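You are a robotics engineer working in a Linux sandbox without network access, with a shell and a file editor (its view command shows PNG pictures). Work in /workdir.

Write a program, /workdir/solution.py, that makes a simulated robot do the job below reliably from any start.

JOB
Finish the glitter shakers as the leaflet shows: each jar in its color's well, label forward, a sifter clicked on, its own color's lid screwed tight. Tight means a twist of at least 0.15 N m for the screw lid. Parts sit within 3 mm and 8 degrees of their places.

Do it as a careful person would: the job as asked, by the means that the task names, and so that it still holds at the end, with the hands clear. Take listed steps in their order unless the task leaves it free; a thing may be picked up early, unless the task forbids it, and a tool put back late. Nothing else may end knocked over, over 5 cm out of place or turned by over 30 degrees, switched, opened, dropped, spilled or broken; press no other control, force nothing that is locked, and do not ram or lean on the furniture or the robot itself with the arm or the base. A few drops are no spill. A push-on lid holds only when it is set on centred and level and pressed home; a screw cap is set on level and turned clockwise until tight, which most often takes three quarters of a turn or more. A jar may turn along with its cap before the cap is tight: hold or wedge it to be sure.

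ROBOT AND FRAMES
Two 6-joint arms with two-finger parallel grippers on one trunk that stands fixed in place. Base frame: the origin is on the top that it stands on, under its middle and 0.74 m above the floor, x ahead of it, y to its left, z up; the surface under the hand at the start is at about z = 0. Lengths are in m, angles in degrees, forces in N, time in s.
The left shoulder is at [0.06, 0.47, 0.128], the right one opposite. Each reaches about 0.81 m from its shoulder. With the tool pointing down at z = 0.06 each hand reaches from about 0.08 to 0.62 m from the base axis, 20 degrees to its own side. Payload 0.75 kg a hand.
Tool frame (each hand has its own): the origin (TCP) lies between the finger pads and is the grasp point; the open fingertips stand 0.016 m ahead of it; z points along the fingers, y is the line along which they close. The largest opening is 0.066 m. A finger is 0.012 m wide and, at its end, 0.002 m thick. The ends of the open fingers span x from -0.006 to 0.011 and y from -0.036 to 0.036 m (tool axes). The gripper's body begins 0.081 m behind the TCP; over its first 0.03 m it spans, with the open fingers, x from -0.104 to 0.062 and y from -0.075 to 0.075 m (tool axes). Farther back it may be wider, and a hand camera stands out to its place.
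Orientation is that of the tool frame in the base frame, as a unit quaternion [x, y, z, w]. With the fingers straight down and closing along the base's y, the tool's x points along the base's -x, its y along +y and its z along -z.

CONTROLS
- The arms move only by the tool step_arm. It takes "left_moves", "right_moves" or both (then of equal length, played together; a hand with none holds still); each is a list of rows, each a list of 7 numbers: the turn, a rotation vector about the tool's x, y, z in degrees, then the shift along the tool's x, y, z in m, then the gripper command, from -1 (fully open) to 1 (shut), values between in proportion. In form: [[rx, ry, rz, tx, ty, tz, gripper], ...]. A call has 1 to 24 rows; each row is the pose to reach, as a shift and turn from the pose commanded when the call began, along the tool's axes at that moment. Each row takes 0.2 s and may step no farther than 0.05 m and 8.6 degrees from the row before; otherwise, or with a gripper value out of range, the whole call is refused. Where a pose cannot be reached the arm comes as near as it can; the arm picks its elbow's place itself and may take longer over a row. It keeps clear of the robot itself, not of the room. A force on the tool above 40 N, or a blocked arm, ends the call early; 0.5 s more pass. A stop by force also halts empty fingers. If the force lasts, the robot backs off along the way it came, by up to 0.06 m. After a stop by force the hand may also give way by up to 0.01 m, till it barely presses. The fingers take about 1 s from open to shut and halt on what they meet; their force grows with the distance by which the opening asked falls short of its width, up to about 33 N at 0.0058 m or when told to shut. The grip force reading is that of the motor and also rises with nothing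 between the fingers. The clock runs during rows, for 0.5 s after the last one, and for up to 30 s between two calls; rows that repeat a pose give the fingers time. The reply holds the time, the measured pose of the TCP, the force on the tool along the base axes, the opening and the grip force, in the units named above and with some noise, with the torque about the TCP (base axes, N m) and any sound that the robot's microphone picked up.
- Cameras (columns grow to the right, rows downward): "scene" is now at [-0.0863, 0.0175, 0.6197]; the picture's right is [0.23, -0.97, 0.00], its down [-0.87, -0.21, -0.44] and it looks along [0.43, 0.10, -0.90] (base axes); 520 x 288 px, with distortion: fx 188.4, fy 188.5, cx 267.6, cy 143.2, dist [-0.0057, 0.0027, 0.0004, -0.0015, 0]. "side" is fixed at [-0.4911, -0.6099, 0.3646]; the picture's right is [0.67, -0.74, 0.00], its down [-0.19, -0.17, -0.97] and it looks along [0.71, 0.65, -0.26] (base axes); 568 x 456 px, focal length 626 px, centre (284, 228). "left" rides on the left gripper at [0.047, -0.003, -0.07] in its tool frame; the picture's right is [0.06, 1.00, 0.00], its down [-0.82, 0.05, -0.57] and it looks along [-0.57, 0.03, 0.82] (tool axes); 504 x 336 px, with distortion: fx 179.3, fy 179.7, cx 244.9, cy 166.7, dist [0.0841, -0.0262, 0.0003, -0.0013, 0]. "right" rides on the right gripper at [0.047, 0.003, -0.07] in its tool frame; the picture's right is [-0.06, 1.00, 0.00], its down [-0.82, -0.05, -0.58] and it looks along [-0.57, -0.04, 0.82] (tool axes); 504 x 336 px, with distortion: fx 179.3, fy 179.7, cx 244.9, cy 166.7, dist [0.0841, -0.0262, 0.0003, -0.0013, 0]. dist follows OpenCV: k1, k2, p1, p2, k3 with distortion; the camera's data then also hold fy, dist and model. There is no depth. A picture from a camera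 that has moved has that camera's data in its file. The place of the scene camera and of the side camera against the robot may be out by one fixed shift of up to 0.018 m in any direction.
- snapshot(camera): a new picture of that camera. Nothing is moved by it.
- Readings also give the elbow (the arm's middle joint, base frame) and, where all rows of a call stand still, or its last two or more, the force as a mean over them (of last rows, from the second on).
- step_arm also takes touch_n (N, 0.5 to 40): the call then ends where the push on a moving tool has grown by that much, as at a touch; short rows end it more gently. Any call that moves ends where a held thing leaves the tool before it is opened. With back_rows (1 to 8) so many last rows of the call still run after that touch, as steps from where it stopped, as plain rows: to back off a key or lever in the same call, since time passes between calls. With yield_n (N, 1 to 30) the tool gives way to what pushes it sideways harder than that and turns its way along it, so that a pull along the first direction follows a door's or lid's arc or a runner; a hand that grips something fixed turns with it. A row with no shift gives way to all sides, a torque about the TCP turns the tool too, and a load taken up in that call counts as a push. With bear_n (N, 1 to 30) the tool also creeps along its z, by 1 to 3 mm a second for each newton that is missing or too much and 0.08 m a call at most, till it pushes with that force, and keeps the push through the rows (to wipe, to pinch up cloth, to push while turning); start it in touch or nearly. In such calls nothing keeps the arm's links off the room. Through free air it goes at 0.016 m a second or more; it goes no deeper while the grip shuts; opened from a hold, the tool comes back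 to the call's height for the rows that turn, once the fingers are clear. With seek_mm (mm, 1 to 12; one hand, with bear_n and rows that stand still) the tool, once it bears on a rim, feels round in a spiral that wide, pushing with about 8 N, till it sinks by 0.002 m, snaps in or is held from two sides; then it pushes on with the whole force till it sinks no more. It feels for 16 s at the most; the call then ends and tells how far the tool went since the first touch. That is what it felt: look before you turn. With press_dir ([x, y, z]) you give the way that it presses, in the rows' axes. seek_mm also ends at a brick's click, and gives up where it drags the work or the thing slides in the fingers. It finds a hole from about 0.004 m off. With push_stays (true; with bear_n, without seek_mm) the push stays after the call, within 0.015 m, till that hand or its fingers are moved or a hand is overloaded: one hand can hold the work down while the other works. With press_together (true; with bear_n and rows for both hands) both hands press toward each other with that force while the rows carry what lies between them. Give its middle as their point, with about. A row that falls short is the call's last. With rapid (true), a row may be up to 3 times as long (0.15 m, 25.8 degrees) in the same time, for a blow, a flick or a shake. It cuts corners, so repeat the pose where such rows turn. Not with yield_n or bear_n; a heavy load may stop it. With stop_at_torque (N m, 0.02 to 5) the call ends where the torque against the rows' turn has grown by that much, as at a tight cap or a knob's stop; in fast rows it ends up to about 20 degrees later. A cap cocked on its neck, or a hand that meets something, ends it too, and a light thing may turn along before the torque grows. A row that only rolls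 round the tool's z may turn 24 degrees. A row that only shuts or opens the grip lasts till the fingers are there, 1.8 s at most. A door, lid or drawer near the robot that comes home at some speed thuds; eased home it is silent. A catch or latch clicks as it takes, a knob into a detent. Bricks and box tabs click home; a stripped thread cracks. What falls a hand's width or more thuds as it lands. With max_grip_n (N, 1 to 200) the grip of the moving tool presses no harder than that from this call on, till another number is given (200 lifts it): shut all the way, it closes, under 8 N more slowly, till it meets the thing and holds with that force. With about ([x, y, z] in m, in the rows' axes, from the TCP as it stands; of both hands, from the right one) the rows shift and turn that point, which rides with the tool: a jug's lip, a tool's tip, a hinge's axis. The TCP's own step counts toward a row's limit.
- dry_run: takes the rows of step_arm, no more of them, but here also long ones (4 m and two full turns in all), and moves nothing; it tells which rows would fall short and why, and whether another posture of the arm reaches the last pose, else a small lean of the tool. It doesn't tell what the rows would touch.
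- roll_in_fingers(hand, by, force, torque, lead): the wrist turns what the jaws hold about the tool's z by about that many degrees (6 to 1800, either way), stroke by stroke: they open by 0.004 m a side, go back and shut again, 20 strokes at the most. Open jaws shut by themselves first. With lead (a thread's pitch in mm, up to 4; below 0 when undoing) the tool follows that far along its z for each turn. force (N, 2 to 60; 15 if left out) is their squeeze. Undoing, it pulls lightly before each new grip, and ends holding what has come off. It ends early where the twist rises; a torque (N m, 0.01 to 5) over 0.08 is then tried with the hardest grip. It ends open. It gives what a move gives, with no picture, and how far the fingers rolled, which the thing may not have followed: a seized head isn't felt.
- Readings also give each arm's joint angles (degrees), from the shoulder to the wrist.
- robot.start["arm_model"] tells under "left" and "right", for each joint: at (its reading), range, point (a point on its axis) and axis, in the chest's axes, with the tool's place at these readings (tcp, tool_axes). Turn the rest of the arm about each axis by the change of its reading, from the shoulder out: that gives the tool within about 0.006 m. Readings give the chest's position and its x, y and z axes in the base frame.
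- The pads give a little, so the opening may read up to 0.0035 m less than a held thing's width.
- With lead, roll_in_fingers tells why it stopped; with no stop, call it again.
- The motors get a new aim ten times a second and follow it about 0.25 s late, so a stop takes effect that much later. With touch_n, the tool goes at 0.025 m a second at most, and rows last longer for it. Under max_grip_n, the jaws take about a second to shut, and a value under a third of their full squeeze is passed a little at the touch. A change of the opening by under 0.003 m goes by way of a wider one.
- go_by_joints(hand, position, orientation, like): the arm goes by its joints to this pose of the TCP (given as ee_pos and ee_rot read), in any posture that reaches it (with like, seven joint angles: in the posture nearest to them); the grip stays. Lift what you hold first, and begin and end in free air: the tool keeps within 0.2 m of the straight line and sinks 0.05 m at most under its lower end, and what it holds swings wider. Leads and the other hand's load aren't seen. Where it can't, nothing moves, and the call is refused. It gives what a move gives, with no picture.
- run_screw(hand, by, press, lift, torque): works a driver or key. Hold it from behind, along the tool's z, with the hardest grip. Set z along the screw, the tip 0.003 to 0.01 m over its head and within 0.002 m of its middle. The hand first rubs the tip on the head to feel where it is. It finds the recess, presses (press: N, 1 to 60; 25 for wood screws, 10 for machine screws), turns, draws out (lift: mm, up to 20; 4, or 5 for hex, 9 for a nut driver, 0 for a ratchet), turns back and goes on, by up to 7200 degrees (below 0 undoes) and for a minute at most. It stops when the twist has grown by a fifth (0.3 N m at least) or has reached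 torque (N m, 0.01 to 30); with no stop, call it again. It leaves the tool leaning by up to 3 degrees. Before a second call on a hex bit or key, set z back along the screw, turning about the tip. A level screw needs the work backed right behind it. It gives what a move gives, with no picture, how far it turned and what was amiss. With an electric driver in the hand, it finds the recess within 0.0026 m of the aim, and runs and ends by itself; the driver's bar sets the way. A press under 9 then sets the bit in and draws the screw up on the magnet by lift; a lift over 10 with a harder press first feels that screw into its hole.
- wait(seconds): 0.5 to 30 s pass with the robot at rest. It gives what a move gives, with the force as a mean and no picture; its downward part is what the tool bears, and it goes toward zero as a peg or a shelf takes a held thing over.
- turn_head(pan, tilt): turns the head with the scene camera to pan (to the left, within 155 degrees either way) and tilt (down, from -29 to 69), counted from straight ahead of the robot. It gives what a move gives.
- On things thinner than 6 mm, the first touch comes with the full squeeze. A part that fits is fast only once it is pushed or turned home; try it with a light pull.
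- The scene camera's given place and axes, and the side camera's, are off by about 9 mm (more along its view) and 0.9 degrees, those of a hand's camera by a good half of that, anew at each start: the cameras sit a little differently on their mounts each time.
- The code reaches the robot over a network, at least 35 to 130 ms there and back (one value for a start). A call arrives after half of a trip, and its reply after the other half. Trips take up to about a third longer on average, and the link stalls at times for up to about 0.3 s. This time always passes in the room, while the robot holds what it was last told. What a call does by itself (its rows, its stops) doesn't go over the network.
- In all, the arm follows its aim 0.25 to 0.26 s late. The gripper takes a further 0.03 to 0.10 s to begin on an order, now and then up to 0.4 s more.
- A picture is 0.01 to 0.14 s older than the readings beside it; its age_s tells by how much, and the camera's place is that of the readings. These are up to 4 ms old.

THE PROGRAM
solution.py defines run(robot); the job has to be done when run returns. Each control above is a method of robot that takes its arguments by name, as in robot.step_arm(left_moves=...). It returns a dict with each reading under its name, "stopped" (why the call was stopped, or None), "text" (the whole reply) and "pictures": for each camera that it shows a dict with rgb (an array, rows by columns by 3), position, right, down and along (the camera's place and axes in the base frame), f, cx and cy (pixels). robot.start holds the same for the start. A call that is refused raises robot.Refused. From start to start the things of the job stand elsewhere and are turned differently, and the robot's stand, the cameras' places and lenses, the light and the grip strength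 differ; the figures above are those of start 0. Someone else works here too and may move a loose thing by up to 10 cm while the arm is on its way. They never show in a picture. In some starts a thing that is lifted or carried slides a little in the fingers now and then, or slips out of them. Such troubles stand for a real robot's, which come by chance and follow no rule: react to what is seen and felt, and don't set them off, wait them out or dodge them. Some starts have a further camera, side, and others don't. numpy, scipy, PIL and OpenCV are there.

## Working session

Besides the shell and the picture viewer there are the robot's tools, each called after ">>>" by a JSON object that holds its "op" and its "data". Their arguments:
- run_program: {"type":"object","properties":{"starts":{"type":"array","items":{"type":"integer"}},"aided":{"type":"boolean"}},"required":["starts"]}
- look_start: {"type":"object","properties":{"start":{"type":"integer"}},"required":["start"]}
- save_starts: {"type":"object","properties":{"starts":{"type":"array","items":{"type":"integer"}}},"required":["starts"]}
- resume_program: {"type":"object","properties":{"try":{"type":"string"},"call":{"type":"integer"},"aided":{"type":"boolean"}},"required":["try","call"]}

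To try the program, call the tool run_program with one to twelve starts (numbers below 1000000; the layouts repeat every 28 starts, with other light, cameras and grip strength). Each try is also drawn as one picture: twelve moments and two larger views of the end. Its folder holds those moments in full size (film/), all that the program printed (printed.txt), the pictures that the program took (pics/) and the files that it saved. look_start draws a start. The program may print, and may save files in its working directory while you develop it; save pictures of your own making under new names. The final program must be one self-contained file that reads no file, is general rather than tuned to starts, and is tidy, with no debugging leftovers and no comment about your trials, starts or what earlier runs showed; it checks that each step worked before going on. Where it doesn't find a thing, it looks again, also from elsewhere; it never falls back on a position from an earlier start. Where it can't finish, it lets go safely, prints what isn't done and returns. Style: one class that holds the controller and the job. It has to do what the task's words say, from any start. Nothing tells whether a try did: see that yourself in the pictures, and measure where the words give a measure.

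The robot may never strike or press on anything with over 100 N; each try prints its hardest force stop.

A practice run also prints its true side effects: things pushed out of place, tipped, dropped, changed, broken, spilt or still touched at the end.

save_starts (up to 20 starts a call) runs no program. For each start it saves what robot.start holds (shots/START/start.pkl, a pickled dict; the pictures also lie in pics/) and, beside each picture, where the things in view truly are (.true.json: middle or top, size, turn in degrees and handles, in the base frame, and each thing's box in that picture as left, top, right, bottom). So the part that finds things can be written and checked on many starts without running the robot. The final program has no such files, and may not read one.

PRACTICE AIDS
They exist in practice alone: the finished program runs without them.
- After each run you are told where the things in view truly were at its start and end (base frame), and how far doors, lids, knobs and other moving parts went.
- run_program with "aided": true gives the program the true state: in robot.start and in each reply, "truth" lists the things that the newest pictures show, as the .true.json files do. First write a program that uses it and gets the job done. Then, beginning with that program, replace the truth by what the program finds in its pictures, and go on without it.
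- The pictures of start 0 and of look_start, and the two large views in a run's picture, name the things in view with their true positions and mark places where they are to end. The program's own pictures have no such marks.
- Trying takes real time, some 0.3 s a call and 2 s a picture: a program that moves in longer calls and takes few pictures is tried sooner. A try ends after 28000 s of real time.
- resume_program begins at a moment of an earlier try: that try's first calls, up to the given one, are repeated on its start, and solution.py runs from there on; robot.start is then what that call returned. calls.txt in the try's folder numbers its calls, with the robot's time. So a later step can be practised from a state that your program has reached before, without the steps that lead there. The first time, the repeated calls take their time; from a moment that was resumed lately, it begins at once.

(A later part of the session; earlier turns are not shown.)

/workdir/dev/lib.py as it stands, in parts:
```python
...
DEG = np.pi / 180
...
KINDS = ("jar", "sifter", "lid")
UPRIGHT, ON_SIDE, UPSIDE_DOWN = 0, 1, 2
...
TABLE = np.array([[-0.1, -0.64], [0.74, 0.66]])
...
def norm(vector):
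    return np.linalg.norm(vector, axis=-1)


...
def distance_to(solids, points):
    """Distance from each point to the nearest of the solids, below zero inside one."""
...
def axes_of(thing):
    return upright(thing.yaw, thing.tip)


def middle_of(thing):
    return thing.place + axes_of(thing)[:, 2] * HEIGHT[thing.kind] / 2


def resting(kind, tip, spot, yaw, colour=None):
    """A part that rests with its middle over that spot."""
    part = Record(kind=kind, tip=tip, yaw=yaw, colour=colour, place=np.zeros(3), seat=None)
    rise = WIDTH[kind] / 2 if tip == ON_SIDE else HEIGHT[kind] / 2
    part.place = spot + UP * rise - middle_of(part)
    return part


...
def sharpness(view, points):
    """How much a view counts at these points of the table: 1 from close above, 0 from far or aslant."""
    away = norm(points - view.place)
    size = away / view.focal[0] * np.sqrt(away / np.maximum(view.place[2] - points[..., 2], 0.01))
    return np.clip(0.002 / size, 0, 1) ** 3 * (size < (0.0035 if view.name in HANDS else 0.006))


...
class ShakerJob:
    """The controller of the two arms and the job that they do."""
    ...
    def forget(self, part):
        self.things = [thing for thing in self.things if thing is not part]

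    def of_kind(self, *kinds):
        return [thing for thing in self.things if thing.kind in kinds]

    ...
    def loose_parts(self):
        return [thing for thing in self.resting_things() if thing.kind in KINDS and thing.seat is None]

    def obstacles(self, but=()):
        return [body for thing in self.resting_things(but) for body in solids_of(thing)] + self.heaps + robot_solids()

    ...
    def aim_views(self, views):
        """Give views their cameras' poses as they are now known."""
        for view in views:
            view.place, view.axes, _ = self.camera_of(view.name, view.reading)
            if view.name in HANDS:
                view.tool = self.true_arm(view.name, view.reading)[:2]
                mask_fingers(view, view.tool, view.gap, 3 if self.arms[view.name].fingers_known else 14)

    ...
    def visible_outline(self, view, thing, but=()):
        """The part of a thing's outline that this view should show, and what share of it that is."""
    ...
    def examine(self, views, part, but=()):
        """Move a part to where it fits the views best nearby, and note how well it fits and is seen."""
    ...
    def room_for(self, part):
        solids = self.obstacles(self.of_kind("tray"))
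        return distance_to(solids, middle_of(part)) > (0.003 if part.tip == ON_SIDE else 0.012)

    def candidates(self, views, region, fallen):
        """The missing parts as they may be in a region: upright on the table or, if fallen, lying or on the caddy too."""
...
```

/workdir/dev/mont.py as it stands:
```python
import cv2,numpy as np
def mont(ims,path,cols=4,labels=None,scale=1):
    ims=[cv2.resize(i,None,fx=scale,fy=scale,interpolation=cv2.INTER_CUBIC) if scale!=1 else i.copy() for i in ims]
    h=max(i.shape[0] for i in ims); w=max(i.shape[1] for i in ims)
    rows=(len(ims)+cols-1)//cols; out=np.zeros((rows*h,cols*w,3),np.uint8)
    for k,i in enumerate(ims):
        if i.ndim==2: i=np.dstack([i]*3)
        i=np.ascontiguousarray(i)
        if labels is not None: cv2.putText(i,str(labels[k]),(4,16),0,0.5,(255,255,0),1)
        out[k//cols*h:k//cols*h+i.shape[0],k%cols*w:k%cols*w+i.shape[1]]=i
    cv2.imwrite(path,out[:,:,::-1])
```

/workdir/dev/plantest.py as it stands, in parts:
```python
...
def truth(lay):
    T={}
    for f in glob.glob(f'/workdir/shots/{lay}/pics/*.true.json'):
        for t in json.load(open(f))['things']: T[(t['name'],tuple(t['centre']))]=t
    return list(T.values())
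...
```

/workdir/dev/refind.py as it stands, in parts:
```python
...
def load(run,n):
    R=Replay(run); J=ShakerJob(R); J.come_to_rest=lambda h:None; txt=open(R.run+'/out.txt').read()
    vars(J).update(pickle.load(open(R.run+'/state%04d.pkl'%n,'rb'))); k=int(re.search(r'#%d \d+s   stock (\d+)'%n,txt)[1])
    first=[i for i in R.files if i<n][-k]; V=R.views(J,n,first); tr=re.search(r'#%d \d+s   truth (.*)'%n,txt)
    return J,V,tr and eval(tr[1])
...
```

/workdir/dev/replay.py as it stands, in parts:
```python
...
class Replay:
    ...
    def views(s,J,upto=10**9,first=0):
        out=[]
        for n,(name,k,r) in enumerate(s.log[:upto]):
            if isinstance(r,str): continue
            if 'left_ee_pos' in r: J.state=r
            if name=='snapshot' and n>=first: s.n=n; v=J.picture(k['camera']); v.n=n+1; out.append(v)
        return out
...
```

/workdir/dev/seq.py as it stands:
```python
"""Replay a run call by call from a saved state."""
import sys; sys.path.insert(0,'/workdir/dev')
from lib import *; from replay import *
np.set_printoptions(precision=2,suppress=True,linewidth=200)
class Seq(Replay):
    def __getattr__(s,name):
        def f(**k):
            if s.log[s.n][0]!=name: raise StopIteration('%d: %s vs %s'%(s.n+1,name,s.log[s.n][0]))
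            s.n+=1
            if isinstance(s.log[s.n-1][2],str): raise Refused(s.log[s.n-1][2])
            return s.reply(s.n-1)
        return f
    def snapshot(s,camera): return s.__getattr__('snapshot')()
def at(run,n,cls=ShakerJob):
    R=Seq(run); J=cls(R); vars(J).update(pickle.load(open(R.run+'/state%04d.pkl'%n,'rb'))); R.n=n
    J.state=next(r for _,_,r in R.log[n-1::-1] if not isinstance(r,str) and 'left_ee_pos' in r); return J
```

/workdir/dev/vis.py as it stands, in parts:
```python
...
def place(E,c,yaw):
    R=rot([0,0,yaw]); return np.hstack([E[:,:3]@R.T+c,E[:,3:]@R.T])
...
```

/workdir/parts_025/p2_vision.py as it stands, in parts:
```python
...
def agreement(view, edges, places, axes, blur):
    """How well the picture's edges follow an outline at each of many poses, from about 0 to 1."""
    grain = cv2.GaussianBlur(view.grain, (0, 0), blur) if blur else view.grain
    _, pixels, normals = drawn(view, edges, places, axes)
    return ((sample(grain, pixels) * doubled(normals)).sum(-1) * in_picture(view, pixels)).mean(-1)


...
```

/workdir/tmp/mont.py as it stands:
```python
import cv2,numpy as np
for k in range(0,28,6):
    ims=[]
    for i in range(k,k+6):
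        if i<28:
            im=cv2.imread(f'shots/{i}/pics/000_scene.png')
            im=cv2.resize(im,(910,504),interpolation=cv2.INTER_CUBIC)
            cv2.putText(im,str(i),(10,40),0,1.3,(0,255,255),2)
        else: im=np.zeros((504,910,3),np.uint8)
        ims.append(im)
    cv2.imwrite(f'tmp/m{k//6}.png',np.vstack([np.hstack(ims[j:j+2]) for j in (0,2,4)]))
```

```bash
cd /workdir; cat parts/p0_head.py parts/p3_find.py; cat dev/pics.py dev/refind.py dev/replay.py
```

```text
"""Finish the glitter shakers: jars into their wells, sifters clicked on, lids screwed tight.

The arms' readings and the cameras' mounts are a few millimetres and degrees off, so every
picture also calibrates the robot: the outlines of known things are fitted to it, and one least
squares problem ties all these sightings, the places of the things and the robot's errors together.
Moves are planned against a model of the table and driven with the joints' friction allowed for.
"""
from collections import Counter
from itertools import product
from types import SimpleNamespace as Record

import cv2
import numpy as np
from scipy.optimize import linear_sum_assignment
from scipy.spatial.transform import Rotation

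DEG = np.pi / 180
UP = np.array([0.0, 0.0, 1.0])
HANDS = ("left", "right")
OTHER = {"left": "right", "right": "left"}
SIDE = {"left": 1, "right": -1}

# The arms. Joints: swing, shoulder, elbow, forearm roll, wrist pitch, wrist roll. The robot keeps
# each hand out of a cylinder (radius, height) round that arm's base.
SHOULDER = {hand: np.array([0.06, 0.47 * SIDE[hand], 0.128]) for hand in HANDS}
LINKS = np.array([[0, 0, 0], [0.0595, 0, 0.3], [0, 0, 0.3], [0, 0, 0], [0, 0, 0], [0, 0, 0.2]])
JOINT_AXES = (2, 1, 1, 2, 1, 2)
JOINT_LOW = np.array([-170, -100, 23, -170, 10, -167]) * DEG
JOINT_HIGH = np.array([170, 67, 172, 170, 122, 167]) * DEG
BASE_GUARD = (0.112, 0.088)
OPEN = 0.066
TIP = 0.016

# How far off each arm may be: joint zeros, sag of shoulder and elbow, base, camera place and turn.
ARM_DOUBT = np.r_[np.array([0.6, 0.6, 0.6, 2, 0.8, 3, 0.3, 0.3]) * DEG, [0.003] * 3, [0.005] * 3, [0.6 * DEG] * 3]
SCENE_DOUBT = np.r_[[0.01] * 3, [1 * DEG] * 3]
ERRORS_OF = {"left": slice(0, 17), "right": slice(17, 34), "scene": slice(34, 40)}

# The things. Each has its origin in the middle of its foot; labels face along its -y. The wells
# follow the caddy's x in the leaflet's order of colours.
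COLOURS = ("pink", "white", "green", "purple")
KINDS = ("jar", "sifter", "lid")
UPRIGHT, ON_SIDE, UPSIDE_DOWN = 0, 1, 2
CADDY = np.array([0.15, 0.042, 0.038])
WELL_HALF = 0.0219
WELL_PITCH = 0.072
WELL_FLOOR = 0.01
WELL_DEPTH = CADDY[2] - WELL_FLOOR
JAR_HALF = 0.0202
JAR_SHOULDER = 0.070
NECK_RADIUS = 0.019
HEIGHT = {"jar": 0.087, "sifter": 0.0098, "lid": 0.021}
RADIUS = {"jar": 0.0149, "sifter": 0.0179, "lid": 0.0215}
SEAT_HEIGHT = {"jar": 0.0, "sifter": 0.079, "lid": 0.071}
SHEET = np.array([[0.21, -0.094, 0.003], [0.21, 0.05, 0.265]])
TRAYS = ((0.1, 0.145), (0.1, 0.1))
TRAY_FLOOR = 0.004
TRAY_RIM = 0.01

# The twist at which a lid is left, well over the 0.15 N m asked for, the least turn that its
# thread takes, and how far it sinks for each radian.
TIGHT = 0.25
LEAST_TURN = 200 * DEG
LEAD = 0.003 / (2 * np.pi)

# How they look: tints against the table's, a label's tint against its jar's, the heights of its three
# lines of print and of the gaps round them, and the least merit with which an outline has to fit
# when the part stands or lies.
TINT = {"pink": [0.47, 0.17], "white": [0.1, 0.02], "green": [-0.35, -0.13], "purple": [0.3, 0.45]}
LABEL_TINT = {"pink": [-0.3, -0.22], "white": [0.045, -0.078], "green": [0.4, 0.0], "purple": [-0.08, -0.4]}
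PRINT_HEIGHTS = np.array([32.5, 37.5, 42.5, 47, 51, 54.5, 58.5]) / 1000
LEAST_MERIT = {"jar": (0.35, 0.4), "sifter": (0.54, 0.44), "lid": (0.54, 0.5)}

# How each kind of part is held: its width, what the fingers read on it, the point of the tool that lies
# on its axis, that point's height over its foot (and a higher one, to clear a rim), how far past the
# axis leaning fingers reach, and how far over its grip the hand takes a look. A lying jar may also be
# taken near its foot, or by its upper side alone.
WIDTH = {"jar": 2 * JAR_HALF, "sifter": 2 * RADIUS["sifter"], "lid": 2 * RADIUS["lid"]}
GRIPPED = {"jar": 0.0403, "sifter": 0.0345, "lid": 0.0411}
GRIP_POINT = {"jar": [0.002, 0, 0.004], "sifter": [0.004, 0, TIP], "lid": [0.001, 0, TIP]}
GRIP_HEIGHTS = {"jar": [0.054, 0.061], "sifter": [0.0025, 0.007], "lid": [0.005, 0.011]}
GRIP_DEPTH = {"jar": 0.0, "sifter": 0.005, "lid": 0.005}
HOVER = {"jar": 0.06, "sifter": 0.035, "lid": 0.04}
LYING_JAR_GRIPS = [(0.054, -0.021), (0.061, -0.021), (0.022, -0.021)]

# How far the fingers may lean from a part's axis when it stands, lies or is upside down: first the leans
# that let it be turned upright by a quarter, then those that only move it. The shift from a part's seat
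# at which the hand's camera sees that seat past the part.
PITCHES = (((0, 10, 18, 26, 34, 42, -12, -22, -32, -42),),
           ((35, 42, 48, 55, -35, -42), (90, 75, 105, 120, -90, -75, -105, -120)),
           ((132, 138, -132, -138), (180, 165, 150, -165, -150)))
PEEK = {"jar": [-0.03, 0, -0.1], "sifter": [-0.03, 0, -0.05], "lid": [-0.03, 0, -0.05]}

# Where a part is tried, in the tool's axes from where it seems to belong, until it goes in or over.
PROBES = np.array([[0, 0, 0], [2, 0, 0], [-2, 0, 0], [1, 1.7, 0], [-1, -1.7, 0], [1, -1.7, 0], [-1, 1.7, 0]]) / 1000

# Views of the table for each hand: degrees inward round its shoulder, radius, degrees of wrist turn.
PARKED = (-70, 0.3, 0)
SWEEP = ((-18, 0.34, 90), (-15, 0.26, 125), (0, 0.38, 125), (3, 0.34, 90), (25, 0.34, 90), (50, 0.34, 90),
         (72, 0.34, 90), (90, 0.2, 125), (76, 0.38, 0), (105, 0.2, -90), (120, 0.26, -90), (80, 0.35, -90),
         (55, 0.36, -90), (50, 0.43, 0), (30, 0.48, -45), (30, 0.36, -90), (22, 0.43, 0), (5, 0.36, -90))
TABLE = np.array([[-0.1, -0.64], [0.74, 0.66]])


# ---------------------------------------------------------------------------------------------
# Finding things. A picture is laid flat on a level grid, where outlines keep their size.


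def level_grid(low, high, step):
    x, y = np.meshgrid(np.arange(low[0], high[0], step), np.arange(low[1], high[1], step), indexing="ij")
    return np.stack([x, y, np.zeros_like(x)], -1)


def laid_flat(view, points, screens=()):
    """The directions of the picture's edges at a level grid of points, and which of these it shows."""
    pixels = project(view, points)
    image = sample(view.smooth, pixels)
    seen = in_picture(view, pixels).astype(np.uint8)
    coarse = ~hidden(view.place, points[2::4, 2::4], screens)
    seen &= cv2.resize(coarse.astype(np.uint8), seen.shape[::-1], interpolation=cv2.INTER_NEAREST)
    return edge_directions(image) * seen[..., None], seen.astype(np.float32)


def level_match(grain, seen, edges, yaw, step):
    """For a level outline centred on each cell: how well the edges follow it, and what share of it shows."""
    points, along = edges[:, :3] @ turn(2, yaw).T, edges[:, 3:] @ turn(2, yaw).T
    half = int(norm(points[:, :2]).max() / step) + 1
    cells = tuple((np.round(points[:, :2] / step).astype(int) + half).T)
    kernel = np.zeros((2 * half + 1, 2 * half + 1, 3), np.float32)
    np.add.at(kernel, cells, np.c_[doubled(along[:, :2] * [1, -1]), np.ones(len(edges))] / len(edges))
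    sums = [cv2.filter2D(layer, -1, kernel[..., k], borderType=cv2.BORDER_CONSTANT)
            for k, layer in enumerate((grain[..., 0], grain[..., 1], seen))]
    return sums[0] + sums[1], sums[2]


def find_level(view, thing, yaws, middle, reach, taken=(), step=0.004):
    """The place within reach of a middle, and the yaw, at which the caddy or a tray fits best, and how well."""
    edges = outline(thing, None) if thing.kind == "caddy" else rectangle(*thing.half, TRAY_RIM / 2, 0.006)
    border = reach + norm(thing.half)
    grid = level_grid(middle - border, middle + border, step)
    grain, seen = laid_flat(view, grid + UP * edges[0, 2])
    grain = cv2.GaussianBlur(grain, (0, 0), 0.8)
    allowed = (np.abs(grid[..., :2] - middle) <= reach).all(-1) & (distance_to(taken, grid) > 0.03)
    merit = np.array([level_match(grain, seen, edges, yaw, step)[0] * allowed for yaw in yaws])
    best = np.unravel_index(merit.argmax(), merit.shape)
    return grid[best[1:]], yaws[best[0]], merit[best]


def plan_of(kind, tip):
    """A part's outline from straight above, round its middle, and the yaws at which that differs."""
    if tip != ON_SIDE:
        return ring(RADIUS[kind], HEIGHT[kind], 72), np.zeros(1)
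    if kind == "jar":
        middle = (JAR_SHOULDER - HEIGHT[kind]) / 2
        return rectangle(JAR_SHOULDER / 2, JAR_HALF, 1.6 * JAR_HALF, 0.002, middle), np.arange(0, 360, 15) * DEG
    return rectangle(HEIGHT[kind] / 2, RADIUS[kind], 1.4 * RADIUS[kind], 0.002), np.arange(0, 360, 20) * DEG


def likely_places(views, grid, kind, tip, screens, count):
    """The cells of a grid over which the views together best show such a part, each with a yaw."""
    edges, yaws = plan_of(kind, tip)
    step, tops = grid[1, 0, 0] - grid[0, 0, 0], grid + UP * (edges[0, 2] + TRAY_FLOOR / 2)
    total, weights = np.zeros((2, len(yaws)) + grid.shape[:2], np.float32)
    for view in views:
        sharp = sharpness(view, tops)
        if sharp.any():
            window = tuple(slice(max(cells.min() - 4, 0), cells.max() + 5) for cells in np.nonzero(sharp))
            grain, seen = laid_flat(view, tops[window], screens)
            for k, yaw in enumerate(yaws):
                match, share = level_match(grain, seen, edges, yaw, step)
                weight = sharp[window] * (share > 0.5)
                total[k][window] += weight * cv2.dilate(match, np.ones((3, 3)))
                weights[k][window] += weight * share
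    merits = total / (weights + 0.15)
    merit, found = cv2.GaussianBlur(merits.max(0), (0, 0), 1), []
    while len(found) < count and merit.max() > 0.25:
        best = np.unravel_index(merit.argmax(), merit.shape)
        found.append((grid[best], yaws[merits[:, best[0], best[1]].argmax()]))
        merit[norm(grid - grid[best]) < 0.016] = 0
    return found


def sharpness(view, points):
    """How much a view counts at these points of the table: 1 from close above, 0 from far or aslant."""
    away = norm(points - view.place)
    size = away / view.focal[0] * np.sqrt(away / np.maximum(view.place[2] - points[..., 2], 0.01))
    return np.clip(0.002 / size, 0, 1) ** 3 * (size < (0.0035 if view.name in HANDS else 0.006))


def find_leaflet(view):
    """The place and yaw of the leaflet, which stands behind the work and faces the robot."""
    edges = outline(Record(kind="leaflet"), None)[::2]
    places = level_grid([0.44, -0.2], [0.74, 0.22], 0.008).reshape(-1, 3)
    yaws = np.arange(-105, -74, 3) * DEG
    merit = np.array([agreement(view, edges, places, turn(2, yaw), 1.5) for yaw in yaws])
    best = np.unravel_index(merit.argmax(), merit.shape)
    return places[best[1]], yaws[best[0]]


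def find_wall(view, screens):
    """The wall at which the table ends, as a solid that stands a little proud of it."""
    edges = line([0, TABLE[0, 1], 0], [0, TABLE[1, 1], 0], 0.01)
    places, yaws = np.outer(np.arange(0.58, 0.82, 0.002), [1, 0, 0]), np.arange(-3, 3.1, 0.5) * DEG
    edges = edges[~hidden(view.place, edges[:, :3] + places.mean(0), screens)]
    merit = np.array([agreement(view, edges, places, turn(2, yaw), 0) for yaw in yaws])
    best = np.unravel_index(merit.argmax(), merit.shape)
    return solid(places[best[1]] + [0.1, 0, 0.4], turn(2, yaws[best[0]]), [0.108, 1, 0.4])


def find_heaps(view, known):
    """Cylinders that cover the large coloured things, such as cloth, which are none of the known ones."""
    step = 0.005
    grid = level_grid(*TABLE, step) + UP * 0.025
    pixels = project(view, grid)
    coloured = norm(tint(sample(view.smooth, pixels)) - view.cast) > 0.25
    coloured &= in_picture(view, pixels) & ~hidden(view.place, grid, known) & (grid[..., 0] > 0)
    depth = step * cv2.distanceTransform(cv2.medianBlur(coloured.astype(np.uint8), 5), cv2.DIST_L2, 5)
    count, blobs = cv2.connectedComponents((depth > 0.015).astype(np.uint8))
    depth *= np.isin(blobs, [k for k in range(1, count) if depth[blobs == k].max() > 0.045])
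    heaps = []
    while len(heaps) < 12 and depth.max() > 0:
        best = np.unravel_index(depth.argmax(), depth.shape)
        heaps.append(cylinder(grid[best] * [1, 1, 0], depth[best] + 0.01, min(0.025 + depth[best], 0.075)))
        depth[norm(grid - grid[best]) < depth[best]] = 0
    return heaps


import sys,pickle,glob
sys.path.insert(0,'/workdir/dev')
from mont import *
from PIL import Image
def picmap(run):
    L=pickle.load(open(f'/workdir/runs/{run}/log.pkl','rb'))['log']
    fs=[f for f in sorted(glob.glob(f'/workdir/runs/{run}/pics/*.png'),key=lambda f:int(f.split('/')[-1].split('_')[0])) if '/000_' not in f]
    return dict(zip([n for n,l in enumerate(L,1) if l[0]=='snapshot'],fs))
if __name__=='__main__':
    ims=[];lab=[]
    for a in sys.argv[1:]:
        if '_' in a: run=a; M=picmap(run); continue
        n=max([k for k in M if k<=int(a)] or [min(M)]); ims.append(np.array(Image.open(M[n]).convert('RGB'))); lab.append('%s #%d'%(run,n))
    mont(ims,'/workdir/tmp/a.png',3,labels=lab)
"""RUN N: repeat the part search on the views before state N and print the candidates."""
import sys,re,glob,time; sys.path.insert(0,'/workdir/dev')
from lib import *; from replay import *
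def load(run,n):
    R=Replay(run); J=ShakerJob(R); J.come_to_rest=lambda h:None; txt=open(R.run+'/out.txt').read()
    vars(J).update(pickle.load(open(R.run+'/state%04d.pkl'%n,'rb'))); k=int(re.search(r'#%d \d+s   stock (\d+)'%n,txt)[1])
    first=[i for i in R.files if i<n][-k]; V=R.views(J,n,first); tr=re.search(r'#%d \d+s   truth (.*)'%n,txt)
    return J,V,tr and eval(tr[1])
if __name__=='__main__':
  for run,n,*drop in (a.split(':') for a in sys.argv[1:]):
    J,V,tr=load(run,int(n)); print(run,n,len(V),tr)
    for p in J.loose_parts():
        if p.tip==ON_SIDE: J.forget(p)
    c=np.mean([v.place for v in V],0)[:2]; t0=time.process_time()
    T=[J.examine(V,t) for t in J.candidates(V,TABLE if len(V)>5 else np.clip(c+np.array([[-.25],[.25]]),*TABLE),True) if J.room_for(t)]
    for t in sorted(T,key=lambda t:-t.merit)[:4]: print('    ',t.kind,t.tip,middle_of(t).round(3),'merit %.2f seen %.2f'%(t.merit,t.seen),J.room_for(t))
    print('    %.0fs'%(time.process_time()-t0))
"""Offline robot that replays a run's log; pictures come from its folder."""
import pickle,glob,json,sys
import numpy as np
from PIL import Image
def load_pic(f):
    d=json.load(open(f[:-4]+'.json')); d['rgb']=np.array(Image.open(f).convert('RGB')); return d
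class Refused(Exception): pass
class Replay:
    Refused=Refused
    def __init__(s,run):
        run=glob.glob(f'/workdir/runs/{run}')[0]; s.run=run
        s.L=pickle.load(open(f'{run}/log.pkl','rb')); s.log=s.L['log']; s.n=0
        fs=[f for f in sorted(glob.glob(f'{run}/pics/*.png'),key=lambda f:int(f.split('/')[-1].split('_')[0])) if '/000_' not in f]
        s.files=dict(zip([n for n,l in enumerate(s.log) if l[0]=='snapshot'],fs))
        s.start=dict(s.L['start']); s.start['pictures']={h:load_pic(f'{run}/pics/000_{h}.png') for h in('left','right','scene')}
    def reply(s,n):
        name,k,r=s.log[n]; r=dict(r)
        if name=='snapshot': r['pictures']={k['camera']:load_pic(s.files[n])}
        return r
    def snapshot(s,camera): return s.reply(s.n)
    def views(s,J,upto=10**9,first=0):
        out=[]
        for n,(name,k,r) in enumerate(s.log[:upto]):
            if isinstance(r,str): continue
            if 'left_ee_pos' in r: J.state=r
            if name=='snapshot' and n>=first: s.n=n; v=J.picture(k['camera']); v.n=n+1; out.append(v)
        return out
    def truth(s):
        T={}
        lay=int(s.run.split('start')[-1])%28
        srcs=[json.load(open(f)) for f in glob.glob(f'/workdir/shots/{lay}/pics/*.true.json')]
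        srcs=[j['things'] if isinstance(j,dict) else j for j in srcs]+[r.get('truth') or [] for _,_,r in s.log[:58] if not isinstance(r,str)]
        for j in srcs:
            for t in j:
                if 'size' in t and not any(k[0]==t['name'] and np.linalg.norm(np.array(k[1])-t['centre'])<.01 for k in T): T[(t['name'],tuple(t['centre']))]=t
        return list(T.values())
```

```bash
cd /workdir/dev; export OMP_NUM_THREADS=1; python3 pics.py 025_start254 5 141 150 && cp ../tmp/a.png ../tmp/b.png; cat > t30.py <<'E'
from seq import *
R=Replay('025_start254')
for t in R.truth(): print(t['name'],t['centre'],t.get('size'))
print(sorted(R.files))
E
python3 t30.py
```

```text
shaker caddy [0.295, -0.052, 0.019] [0.3, 0.084, 0.038]
glitter jar [0.315, 0.291, 0.048] [0.041, 0.041, 0.087]
glitter jar [0.169, 0.248, 0.044] [0.041, 0.041, 0.087]
glitter jar [0.445, 0.105, 0.044] [0.041, 0.041, 0.087]
glitter jar [0.505, 0.377, 0.044] [0.041, 0.041, 0.087]
sifter [0.241, -0.216, 0.009] [0.036, 0.036, 0.01]
screw lid [0.083, -0.125, 0.011] [0.043, 0.043, 0.021]
sifter [0.276, 0.135, 0.005] [0.036, 0.036, 0.01]
screw lid [0.163, -0.181, 0.011] [0.043, 0.043, 0.021]
sifter [0.451, -0.31, 0.009] [0.036, 0.036, 0.01]
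screw lid [0.326, -0.206, 0.015] [0.043, 0.043, 0.021]
sifter [0.458, -0.243, 0.009] [0.036, 0.036, 0.01]
screw lid [0.634, -0.279, 0.011] [0.043, 0.043, 0.021]
lid tray [0.365, -0.235, 0.005] [0.2, 0.29, 0.01]
shaker leaflet [0.62, 0.045, 0.133] [0.42, 0.193, 0.265]
jar tray [0.352, 0.326, 0.005] [0.2, 0.2, 0.01]
[6, 9, 13, 17, 21, 24, 27, 30, 34, 38, 42, 46, 51, 54, 57, 60, 64, 67, 70, 74, 78, 82, 85, 88, 91, 96, 100, 104, 108, 112, 115, 118, 121, 124, 128, 131, 135, 140, 148, 152, 155, 159, 164, 188, 192, 229, 246, 263, 290, 294, 329, 345, 362, 378, 381, 438, 441, 447, 451, 460, 463, 467, 471, 480, 484, 487, 490, 499, 502, 505, 509, 518, 521, 524, 527, 537, 540, 543, 546, 555, 558, 561, 564]
```

View /workdir/tmp/b.png

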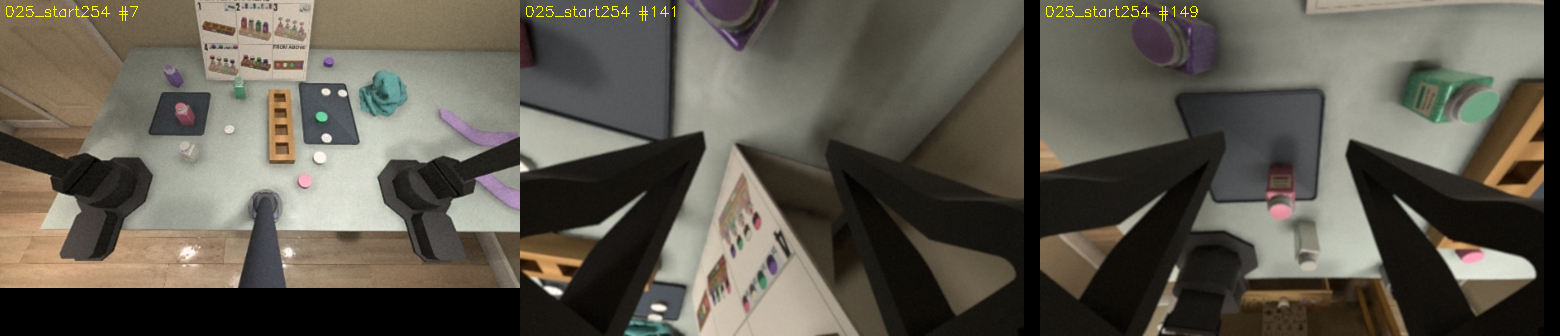

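```bash
cd /workdir/dev; export OMP_NUM_THREADS=1; cat > t31.py <<'E'
from seq import *
import time
run,n=sys.argv[1],int(sys.argv[2])
R=Replay(run); J=ShakerJob(R); J.come_to_rest=lambda h:None
vars(J).update(pickle.load(open(R.run+'/state%04d.pkl'%n,'rb')))
V=R.views(J,n); J.aim_views(V)
for p in J.loose_parts():
    if p.kind=='jar': J.forget(p)
T=[J.examine(V,t) for t in J.candidates(V,TABLE,False) if J.room_for(t)]
for t in sorted(T,key=lambda t:-t.merit): print('    ',t.kind,t.tip,t.place.round(3),'yaw %.0f merit %.2f seen %.2f'%(t.yaw/DEG,t.merit,t.seen),J.room_for(t), 'free %.3f'%distance_to(J.obstacles(J.of_kind('tray')),middle_of(t)))
t=resting('jar',UPRIGHT,np.array([0.172,0.251,0]),-105*DEG); J.examine(V,t); print(t.place,t.merit,t.seen,t.yaw/DEG)
print(J.of_kind('leaflet')[0].place,J.of_kind('leaflet')[0].yaw/DEG)
for v in V:
    w=sharpness(v,middle_of(t))
    if w>0.05:
        e,sh=J.visible_outline(v,t)
        print(v.n,v.name,'w %.2f share %.2f'%(w,sh), 'agree %.2f'%agreement(v,e,t.place,axes_of(t),0) if sh>0.1 else '')
E
python3 t31.py 025_start254 136; cat ../parts/p2_vision.py
```

```text
     jar 0 [0.32 0.29 0.  ] yaw -4 merit 2.04 seen 5.51 True free 0.149
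     jar 0 [0.45 0.11 0.  ] yaw 4 merit 1.85 seen 3.89 True free 0.088
     jar 0 [0.51 0.38 0.  ] yaw -23 merit 1.77 seen 5.13 True free 0.128
     jar 0 [0.57 0.23 0.  ] yaw -14 merit 1.45 seen 0.68 True free 0.019
     jar 0 [0.17 0.25 0.  ] yaw -13 merit 1.44 seen 4.41 True free 0.143
     jar 0 [0.12 0.65 0.  ] yaw 32 merit 0.39 seen 0.70 True free 0.089
[0.17 0.25 0.  ] 1.425777105282609 4.386644661245155 -105.0
[ 0.62  0.05 -0.  ] -89.19249730876753
7 scene w 0.14 share 1.00 agree 0.45
14 left w 0.22 share 1.00 agree 0.55
22 left w 0.27 share 0.00 
25 left w 0.62 share 0.00 
28 left w 1.00 share 0.57 agree 0.62
31 left w 1.00 share 1.00 agree 0.43
35 left w 1.00 share 0.08 
39 left w 1.00 share 0.00 
43 left w 0.89 share 1.00 agree 0.65
47 left w 0.47 share 1.00 agree 0.56
52 left w 1.00 share 0.46 agree 0.55
55 left w 1.00 share 1.00 agree 0.40
58 left w 1.00 share 0.00 
61 left w 0.54 share 0.00 
65 left w 1.00 share 0.00 
68 left w 0.58 share 0.00 
71 left w 0.44 share 0.00 
116 right w 0.21 share 0.15 agree 0.76
# ---------------------------------------------------------------------------------------------
# Pictures and outlines. An outline is an array of points, each with the direction of its edge.


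REVERSED = np.array([1, 1, 1, -1, -1, -1])


def make_view(name, picture):
    """A picture with its camera's data and a map of the directions of its edges."""
    rgb = np.asarray(picture["rgb"], np.float32)
    axes = Rotation.from_matrix(np.array([picture["right"], picture["down"], picture["along"]]).T).as_matrix()
    place = np.array(picture["position"], float)
    view = Record(name=name, smooth=cv2.GaussianBlur(rgb, (0, 0), 0.6), place=place, axes=axes,
                  focal=np.array([picture["f"], picture.get("fy", picture["f"])]),
                  centre=np.array([picture["cx"], picture["cy"]]) - 0.25,
                  dist=np.array(picture.get("dist", np.zeros(5)), float), clear=np.ones(rgb.shape[:2], bool))
    view.grain = edge_directions(view.smooth)
    colours = view.smooth[::4, ::4].reshape(-1, 3)
    view.cast = np.median(tint(colours[colours.min(1) > np.percentile(colours.min(1), 70)]), 0)
    return view


def edge_directions(image, faint=0.12):
    """Per pixel, the doubled angle of the colour gradient as a vector: about 1 long on a clear edge."""
    level = np.log(image + 20)
    across, down = cv2.Sobel(level, cv2.CV_32F, 1, 0), cv2.Sobel(level, cv2.CV_32F, 0, 1)
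    xx, xy, yy = (across * across).sum(2), (across * down).sum(2), (down * down).sum(2)
    return np.dstack([xx - yy, 2 * xy]) / (xx + yy + faint)[..., None]


def doubled(normals):
    x, y = normals[..., 0], normals[..., 1]
    return np.stack([x * x - y * y, 2 * x * y], -1)


def project(view, points):
    """Pixels of points in the base frame; those behind the camera or far aside land off the picture."""
    local = (points - view.place) @ view.axes
    depth = np.maximum(local[..., 2], 1e-4)
    x, y = local[..., 0] / depth, local[..., 1] / depth
    k1, k2, p1, p2, k3 = view.dist
    r2 = np.minimum(x * x + y * y, 3.0)
    gain = 1 + r2 * (k1 + r2 * (k2 + r2 * k3))
    bent = np.stack([x * gain + 2 * p1 * x * y + p2 * (r2 + 2 * x * x),
                     y * gain + 2 * p2 * x * y + p1 * (r2 + 2 * y * y)], -1)
    return np.where(local[..., 2:] > 0.005, np.clip(bent * view.focal + view.centre, -3000, 3000), -3000)


def sample(image, pixels):
    """The image's values at pixels (any array of column, row), between pixel centres as well."""
    flat = pixels.reshape(-1, 2).astype(np.float32)
    padded = np.zeros((len(flat) // 1024 * 1024 + 1024, 2), np.float32)
    padded[:len(flat)] = flat
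    out = cv2.remap(image, padded.reshape(-1, 1024, 2), None, cv2.INTER_LINEAR, borderMode=cv2.BORDER_REPLICATE)
    channels = 1 if image.ndim == 2 else image.shape[2]
    return out.reshape(-1, channels)[:len(flat)].reshape(pixels.shape[:-1] + image.shape[2:])


def in_picture(view, pixels):
    rows, columns = view.clear.shape
    u, v = np.round(pixels[..., 0]).astype(int), np.round(pixels[..., 1]).astype(int)
    inside = (u > 2) & (u < columns - 3) & (v > 2) & (v < rows - 3)
    return inside & view.clear[np.clip(v, 0, rows - 1), np.clip(u, 0, columns - 1)]


def hidden(eye, points, solids):
    """Which points have one of the solids between them and the eye."""
    out = np.zeros(points.shape[:-1], bool)
    for body in near(solids, np.vstack([points.reshape(-1, 3), eye]), 0):
        axes = body[3:12].reshape(3, 3)
        start, ray = (points - body[:3]) @ axes, (eye - points) @ axes + 1e-9
        half = body[12:15] + [body[15], body[15], 0]
        low, high = (-half - start) / ray, (half - start) / ray
        enter = np.maximum(np.minimum(low, high).max(-1), 0)
        leave = np.minimum(np.maximum(low, high).min(-1), 1)
        through = leave > enter + 1e-3
        if not body[12]:
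            closest = -(start[..., :2] * ray[..., :2]).sum(-1) / (ray[..., :2] ** 2).sum(-1)
            through &= norm(start[..., :2] + np.clip(closest, enter, leave)[..., None] * ray[..., :2]) < body[15]
        out |= through
    return out


def line(start, end, step, margin=0.08):
    start, end = np.array(start, float), np.array(end, float)
    share = np.linspace(margin, 1 - margin, max(3, int(norm(end - start) / step)))[:, None]
    return np.c_[start + (end - start) * share, np.tile((end - start) / norm(end - start), (len(share), 1))]


def loop(corners, step):
    return np.vstack([line(a, b, step) for a, b in zip(corners, np.roll(corners, -1, 0))])


def rectangle(half_x, half_y, z, step, x=0.0):
    return loop([[x - half_x, -half_y, z], [x + half_x, -half_y, z], [x + half_x, half_y, z], [x - half_x, half_y, z]],
                step)


def ring(radius, z, count=36):
    angles = np.arange(count) * 2 * np.pi / count
    return np.c_[heading(angles) * radius + UP * z, heading(angles + np.pi / 2)]


def well_offset(index):
    return np.array([WELL_PITCH * (index - 1.5), 0, 0])


def jar_body(eye):
    """The silhouette of a jar's body, a box with rounded edges, seen from eye (in the jar's frame)."""
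    fillet, half = 0.003, np.array([JAR_HALF, JAR_HALF, JAR_SHOULDER / 2])
    middle, edges = UP * half[2], []
    for along, first, second in (np.roll(np.eye(3), k, 0) for k in range(3)):
        for a, b in ((first, second), (first, -second), (-first, second), (-first, -second)):
            if ((eye - middle) @ a > half @ first) != ((eye - middle) @ b > half @ second):
                edge = line(middle + (a + b - along) * (half - fillet), middle + (a + b + along) * (half - fillet), 0.005)
                normal = np.cross(along, eye - edge[:, :3])
                sign = np.sign(normal @ (a + b))[:, None]
                edges.append(np.c_[edge[:, :3] + fillet * sign * normal / norm(normal)[:, None], edge[:, 3:] * sign])
    body = np.vstack(edges)
    return body[~hidden(eye, body[:, :3], [cylinder(UP * JAR_SHOULDER, NECK_RADIUS + 0.001, 0.017)])]


def drum(eye, radius, height):
    """The silhouette of a cylinder: an arc of each end, and the two sides that join them."""
    ends = [ring(radius, 0) * REVERSED, ring(radius, height)]
    edges = [end[(end[:, :2] @ eye[:2] > radius**2) != beyond] for end, beyond in zip(ends, (eye[2] < 0, eye[2] > height))]
    for side in (-1, 1) if norm(eye[:2]) > radius else ():
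        foot = radius * heading(bearing(eye) + side * np.arccos(radius / norm(eye[:2])))
        edges.append(line(*[foot, foot + UP * height][::-side], 0.003))
    return np.vstack(edges)


def silhouette(kind, eye):
    """A part's silhouette in its own frame, seen from eye in that frame; of a jar, with its mouth."""
    if kind != "jar":
        return drum(eye, RADIUS[kind], HEIGHT[kind])
    mouth = ring(RADIUS["jar"], HEIGHT["jar"])
    return np.vstack([mouth[(mouth[:, :2] @ eye[:2] > 0) | (eye[2] > HEIGHT["jar"])], jar_body(eye)])


def outline(thing, eye):
    """The edges by which a thing is known, in its own frame, seen from eye in that frame."""
    if thing.kind == "caddy":
        wells = [rectangle(WELL_HALF, WELL_HALF, CADDY[2], 0.006, well_offset(k)[0]) * REVERSED
                 for k in range(4)]
        return np.vstack([rectangle(*CADDY, 0.007)] + wells)
    if thing.kind == "tray":
        edges = rectangle(*thing.half, TRAY_RIM - 0.0005, 0.012)
        edges[np.cross(eye - edges[:, :3], edges[:, 3:])[:, 2] > 0, 2] = 0.003
        return edges
    if thing.kind == "leaflet":
        foot, top = SHEET
        return loop([foot * [-1, 1, 1], foot, top, top * [-1, 1, 1]], 0.012)
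    if thing.kind == "jar":
        return silhouette("jar", eye)
    radius, height = RADIUS[thing.kind], HEIGHT[thing.kind]
    if thing.tip == ON_SIDE:
        face = ring(radius, height if eye[2] > 0 else 0)
        crease = (face[:, :2] @ eye[:2] > radius**2) & (abs(eye[2] - height / 2) > 0.02)
        return np.vstack([silhouette(thing.kind, eye), face[crease]])
    return ring(radius, height) if thing.tip == UPRIGHT else ring(radius, 0) * REVERSED


def finger_corners(gap, side, length):
    """A finger's silhouette in the tool frame: up its outer edge, its two tip corners, up its inner edge."""
    outer, inner = np.array([0.0091, 0, 0.0161]), np.array([-0.0009, -0.0002, 0.0156])
    corners = np.array([outer + length * np.array([0.169, 0.54, -1]), outer,
                        inner, inner + length * np.array([-0.365, 0.102, -1])])
    return (corners + [0, gap / 2, 0]) * [1, side, 1]


def finger_outline(gap):
    corners = [finger_corners(gap, side, 0.02)[::side] for side in (-1, 1)]
    return np.vstack([line(a, b, 0.0018, 0.15) for finger in corners for a, b in zip(finger, finger[1:])])


def mask_fingers(view, tool, gap, margin):
    covered = np.zeros(view.clear.shape, np.uint8)
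    rows, columns = covered.shape
    for side in (-1, 1):
        shape = project(view, finger_corners(gap, side, 0.05) @ tool[1].T + tool[0])
        inner = shape[3] + 3 * (shape[3] - shape[2])
        border = columns / 2 + side * columns
        shape = np.vstack([[border, shape[0, 1]], shape, inner, [border, 2 * rows]])
        cv2.fillPoly(covered, [np.round(shape).astype(np.int32)], 1)
    view.clear = cv2.dilate(covered, np.ones((2 * margin + 1,) * 2, np.uint8)) == 0


def drawn(view, edges, place, axes):
    """Where an outline at that pose lies in the picture: its points, pixels and their normals."""
    points = apply(axes[..., None, :, :], edges[:, :3]) + place[..., None, :]
    pixels = project(view, points)
    along = project(view, points + 1e-4 * apply(axes[..., None, :, :], edges[:, 3:])) - pixels
    return points, pixels, along[..., ::-1] * [-1, 1] / (norm(along)[..., None] + 1e-12)


def agreement(view, edges, places, axes, blur):
    """How well the picture's edges follow an outline at each of many poses, from about 0 to 1."""
    grain = cv2.GaussianBlur(view.grain, (0, 0), blur) if blur else view.grain
    _, pixels, normals = drawn(view, edges, places, axes)
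    return ((sample(grain, pixels) * doubled(normals)).sum(-1) * in_picture(view, pixels)).mean(-1)


def nearest_edges(view, pixels, normals, reach):
    """Along each normal, the offset of the clearest colour step within reach, and its strength."""
    steps = np.arange(-reach - 1, reach + 1.01, 0.5)
    across = pixels[:, None] + steps[:, None] * normals[:, None]
    along = normals[:, None, ::-1] * [-1, 1]
    profile = sum(sample(view.smooth, across + k * along) for k in (-1, 0, 1)) / 3
    slope = norm(profile[:, 2:] - profile[:, :-2])
    before, here, after = slope[:, :-2], slope[:, 1:-1], slope[:, 2:]
    merit = np.where((here >= after) & (here > before), np.sqrt(here) * np.exp(-0.5 * (steps[2:-2] / reach) ** 2), 0)
    best = (np.arange(len(pixels)), merit.argmax(1))
    shift = (before - after)[best] / np.minimum((before - 2 * here + after)[best], -1e-6)
    return steps[2:-2][best[1]] + 0.25 * np.clip(shift, -1, 1), np.where(merit[best] > 0, here[best], 0)


def fit_outline(view, edges, place, axes, doubt, reaches=(3, 2, 1.5, 1.5)):
    """Move an outline onto the picture's edges, by about doubt (shift and turn) at most.

    Gives the pose, the share of the outline that found an edge, and what the picture alone says
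    about the pose as weights and pull: a further change d costs d.weights.d - 2 pull.d.
    """
    stiffness = np.diag(1 / np.r_[doubt, 0.2] ** 2)
    moved = np.zeros(7)
    for reach in reaches:
        _, pixels, normals = drawn(view, edges, place, axes)
        offsets, strength = nearest_edges(view, pixels, normals, reach)
        targets = pixels + offsets[:, None] * normals
        trust = in_picture(view, pixels) * strength**2 / (strength**2 + 5**2)
        for _ in range(3):
            points = edges[:, :3] @ axes.T + place
            pixels = project(view, points)
            misses = ((targets - pixels) * normals).sum(1) - moved[6]
            slopes = ((project(view, points + 1e-5 * np.eye(3)[:, None]) - pixels) * normals).sum(2).T / 1e-5
            slopes = np.c_[slopes, np.cross(points - place, slopes), np.ones(len(points))]
            weighted = slopes.T * trust / (1 + (misses / (0.4 * reach)) ** 2) ** 2 / 0.4**2
            weights, pull = weighted @ slopes, weighted @ misses
            step = np.linalg.solve(weights + stiffness, pull - stiffness @ moved)
            place, axes, moved = place + step[:3], rotation(step[3:6]) @ axes, moved + step
    pull = pull - weights @ step
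    bloom = weights[:6, 6] / (weights[6, 6] + stiffness[6, 6])
    share = np.mean((np.abs(misses) < 0.8) & (trust > 0.35))
    return Record(place=place, axes=axes, share=share, merit=(share + agreement(view, edges, place, axes, 0)) / 2,
                  weights=weights[:6, :6] - np.outer(bloom, weights[6, :6]),
                  pull=pull[:6] - bloom * (pull[6] - stiffness[6, 6] * moved[6]))


def best_place(view, edges, place, axes, reach):
    """The place, up to reach aside on the same level, at which an outline fits best."""
    step = max(norm(place - view.place) / view.focal[0], reach / 14)
    steps = step * np.arange(-np.ceil(reach / step), np.ceil(reach / step) + 1)
    shifts = np.stack(np.meshgrid(steps, steps, [0]), -1).reshape(-1, 3)
    merit = agreement(view, edges, place + shifts, axes, 0.7)
    return place + shifts[np.argmax(merit - 0.06 * (norm(shifts) / steps[-1]) ** 2)]


def tint(colours):
    """Red and blue against green, on a log scale: the same in bright and in dim light."""
    level = np.log(colours + 12)
    return level[..., [0, 2]] - level[..., 1:2]
```

```bash
cd /workdir/dev; export OMP_NUM_THREADS=1; cat > t32.py <<'E'
from seq import *
import time
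out={}
for run in sys.argv[2:]:
    run=run.split('/')[-1]
    st=sorted(glob.glob('/workdir/runs/%s/state*.pkl'%run))
    if not st: continue
    n=int(st[0][-8:-4])
    R=Replay(run); J=ShakerJob(R); J.come_to_rest=lambda h:None
    vars(J).update(pickle.load(open(st[0],'rb')))
    V=R.views(J,n); J.aim_views(V)
    for p in J.loose_parts(): J.forget(p)
    T=[J.examine(V,t) for t in J.candidates(V,TABLE,False) if J.room_for(t)]
    tr=[(t['name'].split()[-1],np.array(t['centre'])) for t in R.truth()]
    rows=[]
    for t in T:
        same=any(k==t.kind and norm((c-t.place)[:2])<0.02 for k,c in tr)
        other=any(k in KINDS and norm((c-t.place)[:2])<0.035 for k,c in tr)
        rows.append((t.kind,t.place.round(3),t.merit,t.seen,same,other))
    out[run]=rows
    pickle.dump(out,open(sys.argv[1],'wb'))
E
R=(../runs/02[345]_start*); echo ${#R[@]}; (timeout 560 python3 t32.py ../tmp/c1.pkl ${R[@]:0:17} &  timeout 560 python3 t32.py ../tmp/c2.pkl ${R[@]:17} & wait)
```

```text
36
```

```bash
cd /workdir; grep -n 'missed\|misses' parts/p[4-9]*.py; for r in 261 245 356; do echo == $r; grep -B4 -A3 TROUBLE runs/025_start$r/out.txt | cut -c1-260 | grep -v '^Trying'; done | head -80
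```

```text
parts/p4_core.py:24:        self.marks, self.sightings, self.things, self.heaps, self.misses = [], [], [], [], []
parts/p4_core.py:104:                       spoilt=[], missed=0, turned=0.0, caught=False)
parts/p5_survey.py:148:        doubts = sum(kind == part.kind and tip == part.tip and norm(place - part.place) < 0.015 for kind, tip, place in self.misses)
parts/p7_look.py:20:        thing.missed += 1
parts/p7_look.py:21:        self.misses.append((thing.kind, thing.tip, thing.place))
parts/p7_look.py:22:        if thing.seat is not None and thing.missed > 2:
parts/p8_steps.py:134:        arm.load, part.seat, part.inspected, part.missed, self.leeway = None, seat, False, 0, 0.0
parts/p9_job.py:26:            self.misses = []
== 261
#141 206s   label [ 0.53 -0.82 -0.77  0.  ]
#141 206s TAKE jarpi left for 0 gap 58 h 54.0 pitch 0 [222.35 440.23   6.58]
#145 213s   locate jarpi False 0.48 [0. 0. 0.] z 6.6
#145 213s TROUBLE the jar isn't where it was
#163 239s   locate cad True 0.95 [0.71 0.31 0.03] z -0.0
#163 239s   locate tra True 0.99 [ 0.81 -0.1  -0.04] z -0.0
#163 239s   locate tra True 0.93 [0.12 0.34 0.16] z -0.0
--
#318 421s   lower [-13. -21. -30.] off [  0.44  -0.27 -27.83] Fz 10.9 
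#321 425s TAKE jarpi left for 0 gap 58 h 54.0 pitch 0 [225.42 439.33   6.19]
#327 436s   locate jarpi False 0.48 [0. 0. 0.] z 6.2
#327 436s TROUBLE the jar isn't where it was
#346 463s   locate cad True 0.93 [ 0.05  1.06 -0.04] z 0.0
#346 463s   locate tra True 0.97 [-1.25 -1.02  0.01] z -0.0
#346 463s   locate tra True 0.97 [-1.01  0.26 -0.  ] z -0.0
--
#606 810s   lower [-15.] off [-1.28 -0.85 -8.25] Fz 18.4 
#609 813s TAKE sif right for 0 gap 54 h 2.5 pitch 0 [ 521.44 -252.94    0.06]
#617 830s   locate sif False 0.25 [0. 0. 0.] z 0.1
#617 830s TROUBLE the sifter isn't where it was
#635 857s   locate cad True 0.85 [ 0.11 -0.02  0.01] z 0.0
#635 857s   locate tra True 0.99 [ 0.24  0.68 -0.09] z 0.0
#635 857s   locate tra True 0.97 [-0.13  0.35  0.04] z -0.0
== 245
#191 259s   shut True 40.1 gf 32
#192 260s DELIVER 1
   #193 stopped: stopped in row 9 (left hand): the held thing left the tool; the commanded pose is now the measured one
#193 262s TROUBLE the jar slipped out of the fingers
#194 264s   forget jarwh
#212 289s   locate cad True 0.97 [0.68 0.5  0.01] z 0.1
#212 289s   locate tra True 0.99 [0.01 1.05 0.09] z -0.0
--
#741 961s TAKE sif left for 3 gap 54 h 2.5 pitch 0 [255. -15.   0.]
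#749 982s   locate sif True 0.87 [ 0.03  0.78 -0.43] z -0.4
#757 991s   lower [12.25  1.  ] off [-1.7  -0.17 19.39] Fz 14.4 
#757 991s TROUBLE the fingers met something on their way down to the sifter
#777 1029s   locate cad True 0.96 [0.13 0.02 0.02] z 0.1
#777 1029s   locate tra True 0.97 [ 0.39  0.37 -0.01] z -0.0
#777 1029s   forget lidpu
== 356
#258 345s   shut True 40.0 gf 30
#259 346s DELIVER 2
   #260 stopped: stopped in row 7 (left hand): the held thing left the tool; the commanded pose is now the measured one
#260 348s TROUBLE the jar slipped out of the fingers
#261 350s   forget jargr
#278 373s   locate cad True 0.94 [-1.02  0.69 -0.01] z -0.0
#278 373s   locate tra True 0.97 [-0.67 -0.19 -0.07] z -0.0
--
#493 639s   lower [12.25  1.  ] off [0.36 0.18 1.46] Fz 0.9 
#497 643s   shut True 34.9 gf 30
#503 648s   lower [7. 0.] off [ 0.04  0.14 -0.2 ] Fz 0.9 
#505 650s TROUBLE a sifter sticks on a tray's rim
#522 674s   locate cad True 0.93 [-0.62 -0.49  0.01] z 0.0
#522 674s   locate tra True 0.92 [ 1.09  2.91 -0.02] z -0.0
#522 674s   stock 4 lidgr(275,-211) lidwh(557,-238) sif(220,-193) sif(464,-77) lidpi(221,-107) sif(467,26) lidpu(291,-49)
--
#645 825s DELIVER 0
#645 825s STAND sif [420. 150.   0.]
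#649 830s   load  [1.12 0.29 1.  ]
#651 832s TROUBLE the sifter slipped out of the fingers
#652 834s   forget sif
   #653 stopped: stopped (left hand): the held thing left the tool; the commanded pose is now the measured one
#653 835s TROUBLE the left arm was stopped: stopped (left hand): the held thing left the tool; the commanded pose is now the measured one
#672 863s   locate cad True 0.81 [1.21 0.69 0.06] z 0.1
#672 863s   locate tra True 0.99 [0.24 2.29 0.02] z -0.0
#672 863s   locate tra True 0.99 [ 0.35  0.16 -0.01] z 0.0
--
#740 953s   lower [12.25  1.  ] off [ 0.26 -0.48  1.34] Fz 0.6 
#752 965s   shut True 34.9 gf 30
#801 1068s   forget sif
#801 1068s TROUBLE the sifter had to be worked off a tray's rim
#825 1109s   locate cad True 0.92 [-0.51 -0.81 -0.07] z -0.0
#825 1109s   locate tra True 0.95 [  1.27 -10.51   0.01] z 0.0
#825 1109s   stock 4 lidgr(279,-216) lidwh(557,-238) lidpi(221,-107) lidpu(291,-49) sif(202,-215)
```

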